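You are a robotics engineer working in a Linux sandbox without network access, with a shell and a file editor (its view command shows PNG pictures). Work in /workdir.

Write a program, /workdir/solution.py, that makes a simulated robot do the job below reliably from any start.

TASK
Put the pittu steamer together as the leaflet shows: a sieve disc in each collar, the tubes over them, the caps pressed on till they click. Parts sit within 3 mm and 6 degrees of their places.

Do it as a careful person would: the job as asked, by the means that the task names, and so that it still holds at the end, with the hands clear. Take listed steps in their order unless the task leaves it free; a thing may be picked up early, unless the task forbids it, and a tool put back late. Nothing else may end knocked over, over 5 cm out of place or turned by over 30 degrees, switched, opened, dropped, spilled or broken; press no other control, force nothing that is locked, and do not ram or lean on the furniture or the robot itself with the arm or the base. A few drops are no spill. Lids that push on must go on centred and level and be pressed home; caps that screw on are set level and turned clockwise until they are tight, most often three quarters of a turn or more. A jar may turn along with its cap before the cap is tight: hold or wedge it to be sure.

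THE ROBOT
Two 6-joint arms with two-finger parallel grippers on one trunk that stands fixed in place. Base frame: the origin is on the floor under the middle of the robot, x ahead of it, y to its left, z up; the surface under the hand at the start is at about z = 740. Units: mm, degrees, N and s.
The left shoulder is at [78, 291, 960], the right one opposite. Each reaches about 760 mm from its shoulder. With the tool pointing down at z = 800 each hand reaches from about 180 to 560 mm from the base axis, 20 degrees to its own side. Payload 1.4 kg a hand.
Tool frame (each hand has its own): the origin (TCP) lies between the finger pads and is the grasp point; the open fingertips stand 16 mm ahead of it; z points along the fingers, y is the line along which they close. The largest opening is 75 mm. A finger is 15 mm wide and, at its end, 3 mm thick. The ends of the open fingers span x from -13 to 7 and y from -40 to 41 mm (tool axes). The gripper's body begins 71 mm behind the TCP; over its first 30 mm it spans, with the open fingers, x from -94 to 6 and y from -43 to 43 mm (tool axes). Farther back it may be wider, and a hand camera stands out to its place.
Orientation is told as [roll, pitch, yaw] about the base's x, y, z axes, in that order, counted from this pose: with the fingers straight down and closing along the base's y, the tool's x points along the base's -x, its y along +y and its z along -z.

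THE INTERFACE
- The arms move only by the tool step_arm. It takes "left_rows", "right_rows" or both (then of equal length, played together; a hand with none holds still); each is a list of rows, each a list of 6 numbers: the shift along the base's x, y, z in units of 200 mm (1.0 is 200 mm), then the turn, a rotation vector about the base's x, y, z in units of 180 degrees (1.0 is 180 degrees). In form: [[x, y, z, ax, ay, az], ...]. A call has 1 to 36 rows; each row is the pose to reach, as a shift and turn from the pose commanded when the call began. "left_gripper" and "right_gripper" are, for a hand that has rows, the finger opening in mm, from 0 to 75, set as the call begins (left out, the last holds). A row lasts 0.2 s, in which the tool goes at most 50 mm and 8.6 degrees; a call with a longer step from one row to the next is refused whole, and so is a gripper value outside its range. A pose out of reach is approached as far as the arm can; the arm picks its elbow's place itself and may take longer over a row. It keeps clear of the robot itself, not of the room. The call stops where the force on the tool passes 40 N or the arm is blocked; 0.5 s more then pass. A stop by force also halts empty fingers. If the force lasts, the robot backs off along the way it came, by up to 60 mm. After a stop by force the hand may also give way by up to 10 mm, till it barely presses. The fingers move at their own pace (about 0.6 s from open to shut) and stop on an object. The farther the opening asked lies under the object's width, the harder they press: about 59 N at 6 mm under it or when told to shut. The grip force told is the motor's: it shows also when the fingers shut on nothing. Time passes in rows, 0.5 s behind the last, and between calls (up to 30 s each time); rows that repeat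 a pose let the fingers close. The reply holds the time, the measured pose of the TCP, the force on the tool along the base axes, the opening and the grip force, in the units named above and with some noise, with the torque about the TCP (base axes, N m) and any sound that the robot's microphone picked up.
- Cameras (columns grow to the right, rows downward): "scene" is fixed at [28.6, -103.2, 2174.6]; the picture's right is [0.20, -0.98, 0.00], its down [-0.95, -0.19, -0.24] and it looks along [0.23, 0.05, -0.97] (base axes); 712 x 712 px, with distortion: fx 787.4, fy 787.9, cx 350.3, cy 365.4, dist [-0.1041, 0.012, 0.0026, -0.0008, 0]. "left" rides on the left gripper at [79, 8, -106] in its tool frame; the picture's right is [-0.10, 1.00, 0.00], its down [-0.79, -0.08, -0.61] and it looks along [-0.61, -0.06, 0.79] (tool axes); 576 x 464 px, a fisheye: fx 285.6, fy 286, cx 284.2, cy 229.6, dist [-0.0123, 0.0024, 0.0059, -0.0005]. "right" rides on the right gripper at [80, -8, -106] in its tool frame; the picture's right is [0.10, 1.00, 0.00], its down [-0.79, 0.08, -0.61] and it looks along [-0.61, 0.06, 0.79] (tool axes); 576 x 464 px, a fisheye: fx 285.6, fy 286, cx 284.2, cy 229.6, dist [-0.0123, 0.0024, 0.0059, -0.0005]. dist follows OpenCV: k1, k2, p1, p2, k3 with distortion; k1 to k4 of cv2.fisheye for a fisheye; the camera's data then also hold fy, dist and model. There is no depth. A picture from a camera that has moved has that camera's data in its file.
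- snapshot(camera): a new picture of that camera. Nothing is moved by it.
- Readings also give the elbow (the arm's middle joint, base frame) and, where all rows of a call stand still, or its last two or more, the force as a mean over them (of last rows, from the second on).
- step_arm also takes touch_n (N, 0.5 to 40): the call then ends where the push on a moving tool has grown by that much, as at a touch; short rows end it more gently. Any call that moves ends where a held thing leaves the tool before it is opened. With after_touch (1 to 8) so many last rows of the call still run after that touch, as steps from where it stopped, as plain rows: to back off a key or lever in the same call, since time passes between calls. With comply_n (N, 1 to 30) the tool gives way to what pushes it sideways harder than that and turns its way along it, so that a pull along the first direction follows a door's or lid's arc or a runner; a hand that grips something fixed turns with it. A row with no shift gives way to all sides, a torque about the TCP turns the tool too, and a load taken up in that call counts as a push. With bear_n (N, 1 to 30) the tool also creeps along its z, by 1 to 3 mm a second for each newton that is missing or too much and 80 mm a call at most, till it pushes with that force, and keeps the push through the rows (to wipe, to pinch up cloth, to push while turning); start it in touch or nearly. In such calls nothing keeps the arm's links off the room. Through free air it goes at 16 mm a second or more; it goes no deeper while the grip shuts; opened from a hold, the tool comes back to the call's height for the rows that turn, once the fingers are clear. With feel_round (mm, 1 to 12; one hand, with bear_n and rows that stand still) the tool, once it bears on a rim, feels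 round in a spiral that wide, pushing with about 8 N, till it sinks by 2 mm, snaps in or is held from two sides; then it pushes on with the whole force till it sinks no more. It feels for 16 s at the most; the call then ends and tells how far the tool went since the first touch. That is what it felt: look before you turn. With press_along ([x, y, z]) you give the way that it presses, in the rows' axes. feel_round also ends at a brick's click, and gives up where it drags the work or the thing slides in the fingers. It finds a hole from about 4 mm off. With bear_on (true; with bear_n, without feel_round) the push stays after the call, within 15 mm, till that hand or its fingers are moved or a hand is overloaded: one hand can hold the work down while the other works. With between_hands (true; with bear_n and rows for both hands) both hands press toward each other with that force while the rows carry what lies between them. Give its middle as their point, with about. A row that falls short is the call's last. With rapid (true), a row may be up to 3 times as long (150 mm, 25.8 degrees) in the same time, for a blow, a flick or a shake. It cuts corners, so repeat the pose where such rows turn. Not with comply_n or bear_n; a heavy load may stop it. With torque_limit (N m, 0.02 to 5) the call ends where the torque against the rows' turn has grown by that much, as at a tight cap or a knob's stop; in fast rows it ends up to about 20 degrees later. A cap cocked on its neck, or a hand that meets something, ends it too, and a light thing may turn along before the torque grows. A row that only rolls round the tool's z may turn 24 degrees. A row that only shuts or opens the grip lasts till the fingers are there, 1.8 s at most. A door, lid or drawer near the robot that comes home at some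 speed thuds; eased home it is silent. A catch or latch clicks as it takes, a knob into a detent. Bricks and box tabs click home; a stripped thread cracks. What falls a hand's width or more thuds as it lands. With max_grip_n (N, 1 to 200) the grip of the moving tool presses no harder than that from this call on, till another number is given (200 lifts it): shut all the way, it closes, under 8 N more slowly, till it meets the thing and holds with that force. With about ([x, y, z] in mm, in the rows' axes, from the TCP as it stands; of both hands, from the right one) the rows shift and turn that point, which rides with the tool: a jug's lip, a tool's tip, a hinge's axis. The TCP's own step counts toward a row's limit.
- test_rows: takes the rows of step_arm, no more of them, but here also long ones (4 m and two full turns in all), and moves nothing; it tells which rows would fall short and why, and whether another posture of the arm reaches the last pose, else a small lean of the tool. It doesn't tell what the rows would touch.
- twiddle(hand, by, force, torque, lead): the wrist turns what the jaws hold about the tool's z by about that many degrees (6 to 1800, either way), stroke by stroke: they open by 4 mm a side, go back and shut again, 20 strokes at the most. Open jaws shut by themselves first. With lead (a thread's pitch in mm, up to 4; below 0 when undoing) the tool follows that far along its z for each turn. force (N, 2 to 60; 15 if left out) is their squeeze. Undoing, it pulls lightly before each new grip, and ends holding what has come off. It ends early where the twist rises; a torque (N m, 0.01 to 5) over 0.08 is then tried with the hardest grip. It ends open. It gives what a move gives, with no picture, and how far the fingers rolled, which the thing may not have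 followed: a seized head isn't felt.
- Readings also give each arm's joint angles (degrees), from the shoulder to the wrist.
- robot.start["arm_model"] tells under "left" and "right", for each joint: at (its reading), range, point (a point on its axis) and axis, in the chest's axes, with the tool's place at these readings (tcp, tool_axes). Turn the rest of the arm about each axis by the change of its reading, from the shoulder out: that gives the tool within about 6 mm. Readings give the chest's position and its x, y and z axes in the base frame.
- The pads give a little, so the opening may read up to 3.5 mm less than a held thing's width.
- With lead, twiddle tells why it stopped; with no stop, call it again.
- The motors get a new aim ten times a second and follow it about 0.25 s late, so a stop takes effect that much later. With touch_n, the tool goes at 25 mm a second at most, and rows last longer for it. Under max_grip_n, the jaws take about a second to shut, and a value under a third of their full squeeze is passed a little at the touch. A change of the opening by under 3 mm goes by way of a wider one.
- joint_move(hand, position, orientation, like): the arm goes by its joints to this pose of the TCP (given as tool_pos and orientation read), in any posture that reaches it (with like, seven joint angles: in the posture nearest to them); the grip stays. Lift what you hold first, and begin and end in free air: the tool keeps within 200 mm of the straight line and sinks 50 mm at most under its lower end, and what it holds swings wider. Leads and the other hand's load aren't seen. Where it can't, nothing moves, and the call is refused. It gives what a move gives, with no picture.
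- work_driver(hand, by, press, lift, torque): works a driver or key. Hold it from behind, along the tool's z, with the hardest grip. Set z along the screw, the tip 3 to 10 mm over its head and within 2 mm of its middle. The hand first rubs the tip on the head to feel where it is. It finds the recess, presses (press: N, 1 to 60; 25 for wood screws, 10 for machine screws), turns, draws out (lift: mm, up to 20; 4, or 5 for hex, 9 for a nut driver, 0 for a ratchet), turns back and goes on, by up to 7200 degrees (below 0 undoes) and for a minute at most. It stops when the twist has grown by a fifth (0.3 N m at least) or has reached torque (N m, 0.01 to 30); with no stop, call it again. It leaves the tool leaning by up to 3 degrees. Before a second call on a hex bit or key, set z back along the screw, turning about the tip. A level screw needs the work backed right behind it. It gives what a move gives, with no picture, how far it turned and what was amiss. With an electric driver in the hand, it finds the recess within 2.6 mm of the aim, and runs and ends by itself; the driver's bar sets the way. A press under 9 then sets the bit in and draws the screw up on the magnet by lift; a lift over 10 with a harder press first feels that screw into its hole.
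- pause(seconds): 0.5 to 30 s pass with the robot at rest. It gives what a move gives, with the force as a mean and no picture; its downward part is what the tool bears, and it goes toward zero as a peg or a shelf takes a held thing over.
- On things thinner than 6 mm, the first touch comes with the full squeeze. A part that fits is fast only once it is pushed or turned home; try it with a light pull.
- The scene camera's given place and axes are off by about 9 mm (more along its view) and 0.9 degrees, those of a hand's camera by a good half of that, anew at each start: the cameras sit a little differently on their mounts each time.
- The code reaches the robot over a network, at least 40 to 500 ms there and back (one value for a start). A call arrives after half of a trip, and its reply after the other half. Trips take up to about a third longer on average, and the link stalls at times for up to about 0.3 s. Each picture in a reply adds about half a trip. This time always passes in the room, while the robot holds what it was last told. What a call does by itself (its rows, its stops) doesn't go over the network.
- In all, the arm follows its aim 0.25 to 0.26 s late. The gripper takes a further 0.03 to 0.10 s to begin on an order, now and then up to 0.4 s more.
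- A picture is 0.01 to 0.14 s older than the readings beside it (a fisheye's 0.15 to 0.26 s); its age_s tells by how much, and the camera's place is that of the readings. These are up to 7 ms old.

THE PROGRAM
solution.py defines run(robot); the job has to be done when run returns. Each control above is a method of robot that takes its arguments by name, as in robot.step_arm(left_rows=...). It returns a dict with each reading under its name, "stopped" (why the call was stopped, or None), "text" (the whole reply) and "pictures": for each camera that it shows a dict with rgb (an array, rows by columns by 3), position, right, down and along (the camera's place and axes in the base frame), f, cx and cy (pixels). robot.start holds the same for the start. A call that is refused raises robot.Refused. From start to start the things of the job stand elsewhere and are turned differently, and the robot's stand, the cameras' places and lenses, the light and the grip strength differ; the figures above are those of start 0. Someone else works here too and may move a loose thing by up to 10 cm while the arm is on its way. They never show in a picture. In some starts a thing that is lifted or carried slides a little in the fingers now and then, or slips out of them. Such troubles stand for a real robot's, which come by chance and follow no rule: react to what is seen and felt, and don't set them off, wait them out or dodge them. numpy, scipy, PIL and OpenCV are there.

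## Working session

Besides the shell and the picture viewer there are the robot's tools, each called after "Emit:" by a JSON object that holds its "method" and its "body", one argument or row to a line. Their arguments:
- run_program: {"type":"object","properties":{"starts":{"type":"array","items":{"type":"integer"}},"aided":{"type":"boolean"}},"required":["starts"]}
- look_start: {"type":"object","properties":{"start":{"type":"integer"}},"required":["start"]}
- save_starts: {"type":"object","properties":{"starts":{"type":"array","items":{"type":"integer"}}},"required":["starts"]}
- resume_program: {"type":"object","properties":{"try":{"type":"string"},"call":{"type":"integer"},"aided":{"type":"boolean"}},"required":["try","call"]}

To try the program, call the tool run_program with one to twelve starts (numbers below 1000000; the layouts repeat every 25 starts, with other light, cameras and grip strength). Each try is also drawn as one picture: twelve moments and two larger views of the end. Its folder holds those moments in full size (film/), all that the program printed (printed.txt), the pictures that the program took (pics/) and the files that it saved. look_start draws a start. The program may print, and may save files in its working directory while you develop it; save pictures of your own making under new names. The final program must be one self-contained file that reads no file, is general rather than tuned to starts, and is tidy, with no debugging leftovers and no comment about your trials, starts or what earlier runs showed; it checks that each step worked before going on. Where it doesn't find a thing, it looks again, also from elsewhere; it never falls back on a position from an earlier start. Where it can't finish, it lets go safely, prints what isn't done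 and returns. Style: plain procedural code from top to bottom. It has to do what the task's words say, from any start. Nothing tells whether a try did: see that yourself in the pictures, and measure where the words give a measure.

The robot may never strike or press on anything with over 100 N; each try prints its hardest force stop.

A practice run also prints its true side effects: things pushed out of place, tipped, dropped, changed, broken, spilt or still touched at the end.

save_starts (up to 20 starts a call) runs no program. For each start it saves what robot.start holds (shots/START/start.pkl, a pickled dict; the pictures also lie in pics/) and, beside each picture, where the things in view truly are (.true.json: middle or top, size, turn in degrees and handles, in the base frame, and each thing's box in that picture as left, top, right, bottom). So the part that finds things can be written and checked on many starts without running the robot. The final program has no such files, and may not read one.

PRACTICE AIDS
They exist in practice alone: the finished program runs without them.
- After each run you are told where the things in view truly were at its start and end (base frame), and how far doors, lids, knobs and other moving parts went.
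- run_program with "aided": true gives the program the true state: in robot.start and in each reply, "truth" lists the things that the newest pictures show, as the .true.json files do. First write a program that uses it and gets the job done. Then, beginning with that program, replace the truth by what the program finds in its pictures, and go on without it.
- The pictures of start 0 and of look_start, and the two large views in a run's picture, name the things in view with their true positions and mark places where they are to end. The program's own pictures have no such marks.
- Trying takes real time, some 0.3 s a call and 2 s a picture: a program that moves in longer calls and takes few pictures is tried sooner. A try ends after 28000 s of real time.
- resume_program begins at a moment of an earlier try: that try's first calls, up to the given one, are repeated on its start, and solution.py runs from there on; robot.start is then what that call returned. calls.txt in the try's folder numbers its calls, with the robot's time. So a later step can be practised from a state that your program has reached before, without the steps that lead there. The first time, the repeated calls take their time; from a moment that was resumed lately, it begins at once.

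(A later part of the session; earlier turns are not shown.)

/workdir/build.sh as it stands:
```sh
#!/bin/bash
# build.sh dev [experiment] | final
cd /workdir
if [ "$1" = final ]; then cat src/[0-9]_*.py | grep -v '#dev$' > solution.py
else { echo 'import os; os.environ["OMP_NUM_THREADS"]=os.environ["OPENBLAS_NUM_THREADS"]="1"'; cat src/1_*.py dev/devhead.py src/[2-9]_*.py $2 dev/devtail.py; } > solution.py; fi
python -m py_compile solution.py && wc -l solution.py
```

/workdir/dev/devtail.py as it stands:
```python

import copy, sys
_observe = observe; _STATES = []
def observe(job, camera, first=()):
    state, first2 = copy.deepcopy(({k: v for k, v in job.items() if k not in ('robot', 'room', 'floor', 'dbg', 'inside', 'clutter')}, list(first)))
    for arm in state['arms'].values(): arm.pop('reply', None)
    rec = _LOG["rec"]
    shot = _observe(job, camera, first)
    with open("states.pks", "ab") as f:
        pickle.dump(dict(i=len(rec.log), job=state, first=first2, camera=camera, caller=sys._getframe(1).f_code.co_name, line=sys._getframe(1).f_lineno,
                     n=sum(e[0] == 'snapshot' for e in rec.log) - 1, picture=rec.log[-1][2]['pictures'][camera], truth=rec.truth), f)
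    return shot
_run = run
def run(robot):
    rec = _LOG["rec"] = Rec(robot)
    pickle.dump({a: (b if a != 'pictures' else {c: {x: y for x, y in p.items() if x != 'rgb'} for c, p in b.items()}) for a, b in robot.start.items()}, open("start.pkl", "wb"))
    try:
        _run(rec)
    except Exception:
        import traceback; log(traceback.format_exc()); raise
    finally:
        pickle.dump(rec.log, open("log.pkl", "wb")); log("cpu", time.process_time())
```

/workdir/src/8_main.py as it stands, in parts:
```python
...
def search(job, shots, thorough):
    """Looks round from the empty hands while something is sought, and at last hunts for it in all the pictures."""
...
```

Emit:
{"method": "run_program", "body": {
  "starts": [624,645,646,648,636,633,627,640,639,635,670,643]
}}

```text
start 624: the program ran to its end; ended at 879 s after 330 calls; force stops 0; side effects: none; picture: runs/026_start624/film.png
truly, at the start (base frame, mm): steamer pot middle [576.0, -57.0, 781.0], turned 179.0 degrees; three-collar lid middle [556.0, 261.0, 753.0], turned -84.0 degrees; sieve disc middle [352.0, 356.0, 751.0], turned 89.0 degrees; steaming tube middle [505.0, -422.0, 802.0], turned 101.0 degrees; sieve disc middle [605.0, 112.0, 751.0], turned 92.0 degrees; steaming tube middle [730.0, -357.0, 802.0], turned 10.0 degrees; sieve disc middle [406.0, -8.0, 751.0], turned 144.0 degrees; steaming tube middle [584.0, -324.0, 802.0], turned 150.0 degrees; tube cap middle [411.0, -334.0, 755.0], turned 170.0 degrees; tube cap middle [498.0, -226.0, 755.0], turned -91.0 degrees; tube cap middle [366.0, -132.0, 755.0], turned 135.0 degrees; stove wick middle [360.0, -624.0, 774.0], turned -90.0 degrees; stove wick middle [400.0, -624.0, 774.0], turned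 -90.0 degrees; stove wick middle [360.0, -660.0, 774.0], turned -90.0 degrees; stove wick middle [400.0, -660.0, 774.0], turned -90.0 degrees; wide pierced sleeve middle [495.0, -545.0, 778.0], turned -90.0 degrees
truly, at the end (base frame, mm): steamer pot middle [405.0, 4.0, 781.0], turned -147.0 degrees; three-collar lid middle [405.0, 3.0, 827.0], turned -101.0 degrees; sieve disc middle [371.0, -37.0, 846.0], turned 30.0 degrees; steaming tube middle [387.0, 52.0, 887.0], turned 143.0 degrees; sieve disc middle [388.0, 51.0, 846.0], turned 74.0 degrees; steaming tube middle [370.0, -37.0, 887.0], turned 55.0 degrees; sieve disc middle [457.0, -8.0, 846.0], turned 148.0 degrees; steaming tube middle [456.0, -8.0, 887.0], turned -170.0 degrees; tube cap middle [456.0, -8.0, 953.0], turned -148.0 degrees; tube cap middle [387.0, 52.0, 953.0], turned -54.0 degrees; tube cap middle [370.0, -37.0, 953.0], turned 126.0 degrees; stove wick middle [360.0, -624.0, 774.0], turned -90.0 degrees; wide pierced sleeve middle [495.0, -545.0, 778.0], turned -90.0 degrees; stove wick middle [400.0, -624.0, 774.0], turned -90.0 degrees; stove wick middle [360.0, -660.0, 774.0], turned -90.0 degrees; stove wick middle [400.0, -660.0, 774.0], turned -90.0 degrees
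The steamer is put together.

start 645: the program ran to its end; ended at 799 s after 315 calls; force stops 0; side effects: none; picture: runs/026_start645/film.png
truly, at the start (base frame, mm): steamer pot middle [597.0, 69.0, 781.0], turned 96.0 degrees; three-collar lid middle [561.0, 331.0, 753.0], turned -81.0 degrees; sieve disc middle [436.0, -5.0, 751.0], turned -96.0 degrees; steaming tube middle [656.0, -209.0, 802.0], turned -15.0 degrees; sieve disc middle [381.0, 376.0, 751.0], turned 81.0 degrees; steaming tube middle [594.0, -99.0, 802.0], turned 0.0 degrees; sieve disc middle [391.0, 107.0, 751.0], turned -1.0 degrees; steaming tube middle [469.0, -336.0, 802.0], turned -93.0 degrees; tube cap middle [591.0, -361.0, 755.0], turned 156.0 degrees; tube cap middle [534.0, -219.0, 755.0], turned -41.0 degrees; tube cap middle [421.0, -198.0, 755.0], turned 177.0 degrees; stove wick middle [410.0, -574.0, 774.0], turned -90.0 degrees; stove wick middle [410.0, -610.0, 774.0], turned -90.0 degrees; stove wick middle [450.0, -574.0, 774.0], turned -90.0 degrees; stove wick middle [410.0, -646.0, 774.0], turned -90.0 degrees; stove wick middle [450.0, -610.0, 774.0], turned -90.0 degrees
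truly, at the end (base frame, mm): steamer pot middle [445.0, -37.0, 781.0], turned 99.0 degrees; three-collar lid middle [445.0, -38.0, 827.0], turned -102.0 degrees; sieve disc middle [410.0, -77.0, 846.0], turned -102.0 degrees; steaming tube middle [428.0, 11.0, 887.0], turned -16.0 degrees; sieve disc middle [428.0, 11.0, 846.0], turned 30.0 degrees; steaming tube middle [411.0, -77.0, 887.0], turned -8.0 degrees; sieve disc middle [495.0, -49.0, 846.0], turned -2.0 degrees; steaming tube middle [495.0, -49.0, 887.0], turned -57.0 degrees; tube cap middle [495.0, -49.0, 953.0], turned -167.0 degrees; tube cap middle [428.0, 11.0, 953.0], turned -10.0 degrees; tube cap middle [411.0, -77.0, 953.0], turned -166.0 degrees; stove wick middle [410.0, -574.0, 774.0], turned -90.0 degrees; stove wick middle [450.0, -574.0, 774.0], turned -90.0 degrees; stove wick middle [410.0, -610.0, 774.0], turned -90.0 degrees; wide pierced sleeve middle [545.0, -495.0, 778.0], turned -90.0 degrees; stove wick middle [450.0, -610.0, 774.0], turned -90.0 degrees
The steamer is put together.

start 646: the program ran to its end; ended at 882 s after 338 calls; force stops 0; side effects: none; picture: runs/026_start646/film.png
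truly, at the start (base frame, mm): steamer pot middle [556.0, 62.0, 781.0], turned -91.0 degrees; three-collar lid middle [555.0, 328.0, 753.0], turned -85.0 degrees; sieve disc middle [323.0, 342.0, 751.0], turned 3.0 degrees; steaming tube middle [608.0, -202.0, 802.0], turned 135.0 degrees; sieve disc middle [347.0, -6.0, 751.0], turned 153.0 degrees; steaming tube middle [754.0, -252.0, 802.0], turned -174.0 degrees; sieve disc middle [406.0, 361.0, 751.0], turned 152.0 degrees; steaming tube middle [473.0, -230.0, 802.0], turned 92.0 degrees; tube cap middle [364.0, -168.0, 755.0], turned -41.0 degrees; tube cap middle [369.0, 193.0, 755.0], turned 49.0 degrees; tube cap middle [549.0, -88.0, 755.0], turned 79.0 degrees; stove wick middle [360.0, -574.0, 774.0], turned -90.0 degrees; stove wick middle [400.0, -574.0, 774.0], turned -90.0 degrees; stove wick middle [360.0, -610.0, 774.0], turned -90.0 degrees; wide pierced sleeve middle [495.0, -495.0, 778.0], turned -90.0 degrees; stove wick middle [400.0, -610.0, 774.0], turned -90.0 degrees
truly, at the end (base frame, mm): steamer pot middle [406.0, 3.0, 781.0], turned -106.0 degrees; three-collar lid middle [406.0, 3.0, 827.0], turned -100.0 degrees; steaming tube middle [388.0, 52.0, 887.0], turned 172.0 degrees; steaming tube middle [372.0, -36.0, 887.0], turned -177.0 degrees; steaming tube middle [457.0, -6.0, 887.0], turned 119.0 degrees; tube cap middle [457.0, -6.0, 953.0], turned -28.0 degrees; tube cap middle [388.0, 52.0, 953.0], turned 31.0 degrees; tube cap middle [372.0, -36.0, 953.0], turned 96.0 degrees; stove wick middle [360.0, -574.0, 774.0], turned -90.0 degrees; stove wick middle [400.0, -574.0, 774.0], turned -90.0 degrees; wide pierced sleeve middle [495.0, -495.0, 778.0], turned -90.0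 degrees; stove wick middle [360.0, -610.0, 774.0], turned -90.0 degrees; stove wick middle [400.0, -610.0, 774.0], turned -90.0 degrees; wick block middle [380.0, -610.0, 753.0], turned -90.0 degrees; stove wick middle [360.0, -646.0, 774.0], turned -90.0 degrees; stove wick middle [400.0, -646.0, 774.0], turned -90.0 degrees
The steamer is put together.

start 648: the program ran to its end; ended at 801 s after 281 calls; force stops 0; side effects: none; picture: runs/026_start648/film.png
truly, at the start (base frame, mm): steamer pot middle [515.0, 67.0, 781.0], turned -91.0 degrees; three-collar lid middle [513.0, 324.0, 753.0], turned 166.0 degrees; sieve disc middle [321.0, -9.0, 751.0], turned 117.0 degrees; steaming tube middle [523.0, -129.0, 802.0], turned -42.0 degrees; sieve disc middle [329.0, 360.0, 751.0], turned -38.0 degrees; steaming tube middle [620.0, -220.0, 802.0], turned -82.0 degrees; sieve disc middle [304.0, 187.0, 751.0], turned 158.0 degrees; steaming tube middle [323.0, -399.0, 802.0], turned 159.0 degrees; tube cap middle [409.0, -122.0, 755.0], turned 172.0 degrees; tube cap middle [391.0, -252.0, 755.0], turned 83.0 degrees; tube cap middle [572.0, -343.0, 755.0], turned -25.0 degrees; stove wick middle [310.0, -574.0, 774.0], turned -90.0 degrees; stove wick middle [350.0, -574.0, 774.0], turned -90.0 degrees; stove wick middle [310.0, -610.0, 774.0], turned -90.0 degrees; wide pierced sleeve middle [445.0, -495.0, 778.0], turned -90.0 degrees; stove wick middle [350.0, -610.0, 774.0], turned -90.0 degrees
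truly, at the end (base frame, mm): steamer pot middle [455.0, 14.0, 781.0], turned -104.0 degrees; three-collar lid middle [454.0, 14.0, 827.0], turned 144.0 degrees; sieve disc middle [424.0, -29.0, 846.0], turned 145.0 degrees; steaming tube middle [505.0, 8.0, 887.0], turned -27.0 degrees; sieve disc middle [433.0, 61.0, 846.0], turned -103.0 degrees; steaming tube middle [423.0, -28.0, 887.0], turned -38.0 degrees; sieve disc middle [506.0, 9.0, 846.0], turned 129.0 degrees; steaming tube middle [433.0, 61.0, 887.0], turned -136.0 degrees; tube cap middle [423.0, -28.0, 953.0], turned 162.0 degrees; tube cap middle [433.0, 61.0, 953.0], turned 120.0 degrees; tube cap middle [505.0, 8.0, 953.0], turned 15.0 degrees; wide pierced sleeve middle [445.0, -495.0, 778.0], turned -90.0 degrees; stove wick middle [310.0, -574.0, 774.0], turned -90.0 degrees; stove wick middle [350.0, -574.0, 774.0], turned -90.0 degrees; stove wick middle [310.0, -610.0, 774.0], turned -90.0 degrees; stove wick middle [350.0, -610.0, 774.0], turned -90.0 degrees
The steamer is put together.

start 636: the program ran to its end; ended at 803 s after 307 calls; force stops 0; side effects: none; picture: runs/026_start636/film.png
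truly, at the start (base frame, mm): steamer pot middle [552.0, 18.0, 781.0], turned 92.0 degrees; three-collar lid middle [565.0, 246.0, 753.0], turned 94.0 degrees; sieve disc middle [360.0, 187.0, 751.0], turned 103.0 degrees; steaming tube middle [370.0, 93.0, 802.0], turned -108.0 degrees; sieve disc middle [384.0, 322.0, 751.0], turned -65.0 degrees; steaming tube middle [497.0, -210.0, 802.0], turned -35.0 degrees; sieve disc middle [428.0, 392.0, 751.0], turned 154.0 degrees; steaming tube middle [373.0, 2.0, 802.0], turned 104.0 degrees; tube cap middle [669.0, -133.0, 755.0], turned -97.0 degrees; tube cap middle [707.0, -235.0, 755.0], turned 167.0 degrees; tube cap middle [384.0, -370.0, 755.0], turned -22.0 degrees; stove wick middle [360.0, -574.0, 774.0], turned -90.0 degrees; stove wick middle [400.0, -574.0, 774.0], turned -90.0 degrees; stove wick middle [360.0, -610.0, 774.0], turned -90.0 degrees; stove wick middle [400.0, -610.0, 774.0], turned -90.0 degrees; wide pierced sleeve middle [495.0, -495.0, 778.0], turned -90.0 degrees
truly, at the end (base frame, mm): steamer pot middle [399.0, -44.0, 781.0], turned 75.0 degrees; three-collar lid middle [400.0, -45.0, 827.0], turned 75.0 degrees; steaming tube middle [350.0, -31.0, 887.0], turned -123.0 degrees; steaming tube middle [437.0, -8.0, 887.0], turned -9.0 degrees; steaming tube middle [413.0, -95.0, 887.0], turned 90.0 degrees; tube cap middle [413.0, -95.0, 953.0], turned -82.0 degrees; tube cap middle [350.0, -31.0, 953.0], turned -156.0 degrees; tube cap middle [437.0, -8.0, 953.0], turned 28.0 degrees; stove wick middle [360.0, -574.0, 774.0], turned -90.0 degrees; stove wick middle [400.0, -574.0, 774.0], turned -90.0 degrees; wide pierced sleeve middle [495.0, -495.0, 778.0], turned -90.0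 degrees; stove wick middle [360.0, -610.0, 774.0], turned -90.0 degrees; stove wick middle [400.0, -610.0, 774.0], turned -90.0 degrees; wick block middle [380.0, -610.0, 753.0], turned -90.0 degrees; stove wick middle [360.0, -646.0, 774.0], turned -90.0 degrees; stove wick middle [400.0, -646.0, 774.0], turned -90.0 degrees
The steamer is put together.

start 633: the program ran to its end; ended at 782 s after 282 calls; force stops 0; side effects: none; picture: runs/026_start633/film.png
truly, at the start (base frame, mm): steamer pot middle [512.0, -10.0, 781.0], turned -102.0 degrees; three-collar lid middle [515.0, 257.0, 753.0], turned -77.0 degrees; sieve disc middle [306.0, 196.0, 751.0], turned -118.0 degrees; steaming tube middle [565.0, -180.0, 802.0], turned -103.0 degrees; sieve disc middle [326.0, 366.0, 751.0], turned 11.0 degrees; steaming tube middle [590.0, -294.0, 802.0], turned -105.0 degrees; sieve disc middle [314.0, 118.0, 751.0], turned 162.0 degrees; steaming tube middle [528.0, -409.0, 802.0], turned 156.0 degrees; tube cap middle [310.0, -242.0, 755.0], turned -9.0 degrees; tube cap middle [342.0, -155.0, 755.0], turned -98.0 degrees; tube cap middle [401.0, -276.0, 755.0], turned -110.0 degrees; stove wick middle [310.0, -624.0, 774.0], turned -90.0 degrees; stove wick middle [350.0, -624.0, 774.0], turned -90.0 degrees; wide pierced sleeve middle [445.0, -545.0, 778.0], turned -90.0 degrees; stove wick middle [310.0, -660.0, 774.0], turned -90.0 degrees; stove wick middle [350.0, -660.0, 774.0], turned -90.0 degrees
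truly, at the end (base frame, mm): steamer pot middle [402.0, -20.0, 781.0], turned -93.0 degrees; three-collar lid middle [402.0, -20.0, 827.0], turned -103.0 degrees; steaming tube middle [387.0, 30.0, 887.0], turned -71.0 degrees; steaming tube middle [366.0, -58.0, 887.0], turned -67.0 degrees; steaming tube middle [452.0, -32.0, 887.0], turned -158.0 degrees; tube cap middle [387.0, 30.0, 953.0], turned 17.0 degrees; tube cap middle [452.0, -32.0, 953.0], turned -132.0 degrees; tube cap middle [366.0, -58.0, 953.0], turned -42.0 degrees; wide pierced sleeve middle [445.0, -545.0, 778.0], turned -90.0 degrees; stove wick middle [310.0, -624.0, 774.0], turned -90.0 degrees; stove wick middle [350.0, -624.0, 774.0], turned -90.0 degrees; stove wick middle [310.0, -660.0, 774.0], turned -90.0 degrees; stove wick middle [350.0, -660.0, 774.0], turned -90.0 degrees; wick block middle [330.0, -660.0, 753.0], turned -90.0 degrees
The steamer is put together.

start 627: the program ran to its end; ended at 786 s after 309 calls; force stops 0; side effects: none; picture: runs/026_start627/film.png
truly, at the start (base frame, mm): steamer pot middle [543.0, 6.0, 781.0], turned -80.0 degrees; three-collar lid middle [521.0, 387.0, 753.0], turned -6.0 degrees; sieve disc middle [376.0, 355.0, 751.0], turned 170.0 degrees; steaming tube middle [570.0, -198.0, 802.0], turned -41.0 degrees; sieve disc middle [358.0, 463.0, 751.0], turned -177.0 degrees; steaming tube middle [527.0, -304.0, 802.0], turned 63.0 degrees; sieve disc middle [600.0, 164.0, 751.0], turned 99.0 degrees; steaming tube middle [739.0, -294.0, 802.0], turned -38.0 degrees; tube cap middle [322.0, 92.0, 755.0], turned 38.0 degrees; tube cap middle [446.0, -155.0, 755.0], turned -7.0 degrees; tube cap middle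 [316.0, -205.0, 755.0], turned 153.0 degrees; stove wick middle [360.0, -574.0, 774.0], turned -90.0 degrees; stove wick middle [400.0, -574.0, 774.0], turned -90.0 degrees; wide pierced sleeve middle [495.0, -495.0, 778.0], turned -90.0 degrees; stove wick middle [360.0, -610.0, 774.0], turned -90.0 degrees; stove wick middle [400.0, -610.0, 774.0], turned -90.0 degrees
truly, at the end (base frame, mm): steamer pot middle [408.0, -19.0, 781.0], turned -89.0 degrees; three-collar lid middle [407.0, -19.0, 827.0], turned -42.0 degrees; steaming tube middle [443.0, 20.0, 887.0], turned -12.0 degrees; steaming tube middle [423.0, -69.0, 887.0], turned 136.0 degrees; steaming tube middle [356.0, -9.0, 887.0], turned -63.0 degrees; tube cap middle [443.0, 20.0, 953.0], turned 60.0 degrees; tube cap middle [356.0, -9.0, 953.0], turned 17.0 degrees; tube cap middle [423.0, -69.0, 953.0], turned 144.0 degrees; stove wick middle [360.0, -574.0, 774.0], turned -90.0 degrees; stove wick middle [400.0, -574.0, 774.0], turned -90.0 degrees; wide pierced sleeve middle [495.0, -495.0, 778.0], turned -90.0 degrees; stove wick middle [360.0, -610.0, 774.0], turned -90.0 degrees; stove wick middle [400.0, -610.0, 774.0], turned -90.0 degrees; wick block middle [380.0, -610.0, 753.0], turned -90.0 degrees; stove wick middle [360.0, -646.0, 774.0], turned -90.0 degrees; stove wick middle [400.0, -646.0, 774.0], turned -90.0 degrees
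The steamer is put together.

start 640: the program ran to its end; ended at 917 s after 306 calls; force stops 0; side effects: none; picture: runs/026_start640/film.png
truly, at the start (base frame, mm): steamer pot middle [541.0, 59.0, 781.0], turned -7.0 degrees; three-collar lid middle [575.0, 404.0, 753.0], turned -180.0 degrees; sieve disc middle [468.0, 221.0, 751.0], turned 48.0 degrees; steaming tube middle [614.0, -133.0, 802.0], turned -98.0 degrees; sieve disc middle [403.0, 449.0, 751.0], turned -58.0 degrees; steaming tube middle [551.0, -234.0, 802.0], turned 22.0 degrees; sieve disc middle [350.0, 197.0, 751.0], turned -60.0 degrees; steaming tube middle [510.0, -124.0, 802.0], turned 101.0 degrees; tube cap middle [334.0, -14.0, 755.0], turned 1.0 degrees; tube cap middle [352.0, -114.0, 755.0], turned 33.0 degrees; tube cap middle [435.0, -237.0, 755.0], turned -120.0 degrees; stove wick middle [360.0, -574.0, 774.0], turned -90.0 degrees; stove wick middle [400.0, -574.0, 774.0], turned -90.0 degrees; stove wick middle [360.0, -610.0, 774.0], turned -90.0 degrees; wide pierced sleeve middle [495.0, -495.0, 778.0], turned -90.0 degrees; stove wick middle [400.0, -610.0, 774.0], turned -90.0 degrees
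truly, at the end (base frame, mm): steamer pot middle [409.0, 22.0, 781.0], turned -20.0 degrees; three-collar lid middle [408.0, 22.0, 827.0], turned 141.0 degrees; sieve disc middle [376.0, -18.0, 846.0], turned 13.0 degrees; steaming tube middle [376.0, -18.0, 887.0], turned -73.0 degrees; sieve disc middle [460.0, 15.0, 846.0], turned -117.0 degrees; steaming tube middle [459.0, 14.0, 887.0], turned 53.0 degrees; sieve disc middle [390.0, 70.0, 846.0], turned -75.0 degrees; steaming tube middle [389.0, 71.0, 887.0], turned 128.0 degrees; tube cap middle [459.0, 14.0, 953.0], turned -7.0 degrees; tube cap middle [376.0, -18.0, 953.0], turned 22.0 degrees; tube cap middle [389.0, 71.0, 953.0], turned -81.0 degrees; stove wick middle [360.0, -574.0, 774.0], turned -90.0 degrees; stove wick middle [400.0, -574.0, 774.0], turned -90.0 degrees; wide pierced sleeve middle [495.0, -495.0, 778.0], turned -90.0 degrees; stove wick middle [360.0, -610.0, 774.0], turned -90.0 degrees; stove wick middle [400.0, -610.0, 774.0], turned -90.0 degrees
The steamer is put together.

start 639: the program ran to its end; ended at 941 s after 337 calls; force stops 0; side effects: none; picture: runs/026_start639/film.png
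truly, at the start (base frame, mm): steamer pot middle [629.0, 14.0, 781.0], turned -96.0 degrees; three-collar lid middle [652.0, 247.0, 753.0], turned -2.0 degrees; sieve disc middle [437.0, -280.0, 751.0], turned 172.0 degrees; steaming tube middle [639.0, -260.0, 802.0], turned 57.0 degrees; sieve disc middle [494.0, 213.0, 751.0], turned -169.0 degrees; steaming tube middle [775.0, -295.0, 802.0], turned -36.0 degrees; sieve disc middle [473.0, 299.0, 751.0], turned -146.0 degrees; steaming tube middle [528.0, -321.0, 802.0], turned 173.0 degrees; tube cap middle [447.0, -20.0, 755.0], turned 19.0 degrees; tube cap middle [488.0, -171.0, 755.0], turned -41.0 degrees; tube cap middle [435.0, -362.0, 755.0], turned -158.0 degrees; stove wick middle [460.0, -624.0, 774.0], turned -90.0 degrees; stove wick middle [460.0, -660.0, 774.0], turned -90.0 degrees; stove wick middle [500.0, -624.0, 774.0], turned -90.0 degrees; stove wick middle [460.0, -696.0, 774.0], turned -90.0 degrees; wick block middle [480.0, -660.0, 753.0], turned -90.0 degrees
truly, at the end (base frame, mm): steamer pot middle [504.0, -32.0, 781.0], turned -125.0 degrees; three-collar lid middle [505.0, -32.0, 827.0], turned -38.0 degrees; steaming tube middle [525.0, -80.0, 887.0], turned 98.0 degrees; steaming tube middle [453.0, -26.0, 887.0], turned -43.0 degrees; steaming tube middle [536.0, 9.0, 887.0], turned -152.0 degrees; tube cap middle [453.0, -26.0, 953.0], turned 18.0 degrees; tube cap middle [536.0, 9.0, 953.0], turned -66.0 degrees; tube cap middle [525.0, -80.0, 953.0], turned -124.0 degrees; stove wick middle [460.0, -624.0, 774.0], turned -90.0 degrees
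The steamer is put together.

start 635: the program ran to its end; ended at 816 s after 317 calls; force stops 0; side effects: none; picture: runs/026_start635/film.png
truly, at the start (base frame, mm): steamer pot middle [558.0, 19.0, 781.0], turned -86.0 degrees; three-collar lid middle [529.0, 258.0, 753.0], turned -174.0 degrees; sieve disc middle [376.0, 99.0, 751.0], turned -55.0 degrees; steaming tube middle [605.0, -351.0, 802.0], turned -128.0 degrees; sieve disc middle [371.0, 188.0, 751.0], turned 83.0 degrees; steaming tube middle [610.0, -132.0, 802.0], turned 100.0 degrees; sieve disc middle [381.0, 5.0, 751.0], turned -5.0 degrees; steaming tube middle [440.0, -275.0, 802.0], turned 113.0 degrees; tube cap middle [373.0, -103.0, 755.0], turned -110.0 degrees; tube cap middle [482.0, -173.0, 755.0], turned -99.0 degrees; tube cap middle [359.0, -419.0, 755.0], turned 8.0 degrees; stove wick middle [360.0, -624.0, 774.0], turned -90.0 degrees; stove wick middle [400.0, -624.0, 774.0], turned -90.0 degrees; stove wick middle [360.0, -660.0, 774.0], turned -90.0 degrees; stove wick middle [400.0, -660.0, 774.0], turned -90.0 degrees; wide pierced sleeve middle [495.0, -545.0, 778.0], turned -90.0 degrees
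truly, at the end (base frame, mm): steamer pot middle [404.0, 67.0, 781.0], turned -91.0 degrees; three-collar lid middle [403.0, 67.0, 827.0], turned 146.0 degrees; steaming tube middle [454.0, 62.0, 887.0], turned -80.0 degrees; steaming tube middle [374.0, 24.0, 887.0], turned 129.0 degrees; steaming tube middle [380.0, 114.0, 887.0], turned 161.0 degrees; tube cap middle [380.0, 114.0, 953.0], turned -88.0 degrees; tube cap middle [454.0, 62.0, 953.0], turned -73.0 degrees; tube cap middle [374.0, 24.0, 953.0], turned 76.0 degrees; stove wick middle [360.0, -624.0, 774.0], turned -90.0 degrees; wide pierced sleeve middle [495.0, -545.0, 778.0], turned -90.0 degrees; stove wick middle [400.0, -624.0, 774.0], turned -90.0 degrees; stove wick middle [360.0, -660.0, 774.0], turned -90.0 degrees; stove wick middle [400.0, -660.0, 774.0], turned -90.0 degrees
The steamer is put together.

start 670: the program ran to its end; ended at 816 s after 303 calls; force stops 0; side effects: none; picture: runs/026_start670/film.png
truly, at the start (base frame, mm): steamer pot middle [597.0, 69.0, 781.0], turned 96.0 degrees; three-collar lid middle [561.0, 332.0, 753.0], turned -81.0 degrees; sieve disc middle [436.0, -5.0, 751.0], turned -96.0 degrees; steaming tube middle [656.0, -209.0, 802.0], turned -15.0 degrees; sieve disc middle [381.0, 376.0, 751.0], turned 81.0 degrees; steaming tube middle [594.0, -99.0, 802.0], turned 1.0 degrees; sieve disc middle [391.0, 108.0, 751.0], turned -1.0 degrees; steaming tube middle [469.0, -336.0, 802.0], turned -93.0 degrees; tube cap middle [591.0, -361.0, 755.0], turned 156.0 degrees; tube cap middle [534.0, -219.0, 755.0], turned -41.0 degrees; tube cap middle [422.0, -197.0, 755.0], turned 177.0 degrees; stove wick middle [410.0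, -574.0, 774.0], turned -90.0 degrees; stove wick middle [410.0, -610.0, 774.0], turned -90.0 degrees; stove wick middle [450.0, -574.0, 774.0], turned -90.0 degrees; stove wick middle [410.0, -646.0, 774.0], turned -90.0 degrees; stove wick middle [450.0, -610.0, 774.0], turned -90.0 degrees
truly, at the end (base frame, mm): steamer pot middle [453.0, -41.0, 781.0], turned 96.0 degrees; three-collar lid middle [453.0, -42.0, 827.0], turned -101.0 degrees; sieve disc middle [419.0, -81.0, 846.0], turned -103.0 degrees; steaming tube middle [436.0, 7.0, 887.0], turned -22.0 degrees; sieve disc middle [435.0, 7.0, 846.0], turned 29.0 degrees; steaming tube middle [418.0, -82.0, 887.0], turned -9.0 degrees; sieve disc middle [504.0, -52.0, 846.0], turned -23.0 degrees; steaming tube middle [504.0, -53.0, 887.0], turned -56.0 degrees; tube cap middle [418.0, -82.0, 953.0], turned -165.0 degrees; tube cap middle [436.0, 7.0, 953.0], turned -11.0 degrees; tube cap middle [504.0, -53.0, 953.0], turned -170.0 degrees; stove wick middle [410.0, -574.0, 774.0], turned -90.0 degrees; stove wick middle [450.0, -574.0, 774.0], turned -90.0 degrees; stove wick middle [410.0, -610.0, 774.0], turned -90.0 degrees; wide pierced sleeve middle [545.0, -495.0, 778.0], turned -90.0 degrees; stove wick middle [450.0, -610.0, 774.0], turned -90.0 degrees
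The steamer is put together.

start 643: the program ran to its end; ended at 1156 s after 370 calls; force stops 0; side effects: none; picture: runs/026_start643/film.png
truly, at the start (base frame, mm): steamer pot middle [625.0, -85.0, 781.0], turned 89.0 degrees; three-collar lid middle [581.0, 196.0, 753.0], turned -81.0 degrees; sieve disc middle [396.0, -296.0, 751.0], turned 91.0 degrees; steaming tube middle [520.0, -283.0, 802.0], turned -157.0 degrees; sieve disc middle [398.0, 316.0, 751.0], turned -88.0 degrees; steaming tube middle [762.0, -379.0, 802.0], turned 0.0 degrees; sieve disc middle [486.0, 10.0, 751.0], turned -91.0 degrees; steaming tube middle [577.0, -473.0, 802.0], turned 173.0 degrees; tube cap middle [463.0, -88.0, 755.0], turned -111.0 degrees; tube cap middle [371.0, -84.0, 755.0], turned -73.0 degrees; tube cap middle [471.0, -424.0, 755.0], turned 122.0 degrees; stove wick middle [410.0, -724.0, 774.0], turned -90.0 degrees; stove wick middle [450.0, -724.0, 774.0], turned -90.0 degrees; stove wick middle [410.0, -760.0, 774.0], turned -90.0 degrees; stove wick middle [450.0, -760.0, 774.0], turned -90.0 degrees; wick block middle [430.0, -760.0, 753.0], turned -90.0 degrees
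truly, at the end (base frame, mm): steamer pot middle [451.0, -9.0, 781.0], turned 88.0 degrees; three-collar lid middle [451.0, -9.0, 827.0], turned -99.0 degrees; steaming tube middle [432.0, 39.0, 887.0], turned -117.0 degrees; steaming tube middle [419.0, -50.0, 887.0], turned 21.0 degrees; steaming tube middle [502.0, -18.0, 887.0], turned -136.0 degrees; tube cap middle [432.0, 39.0, 953.0], turned -96.0 degrees; tube cap middle [502.0, -18.0, 953.0], turned -75.0 degrees; tube cap middle [419.0, -50.0, 953.0], turned 174.0 degrees
The steamer is put together.
```

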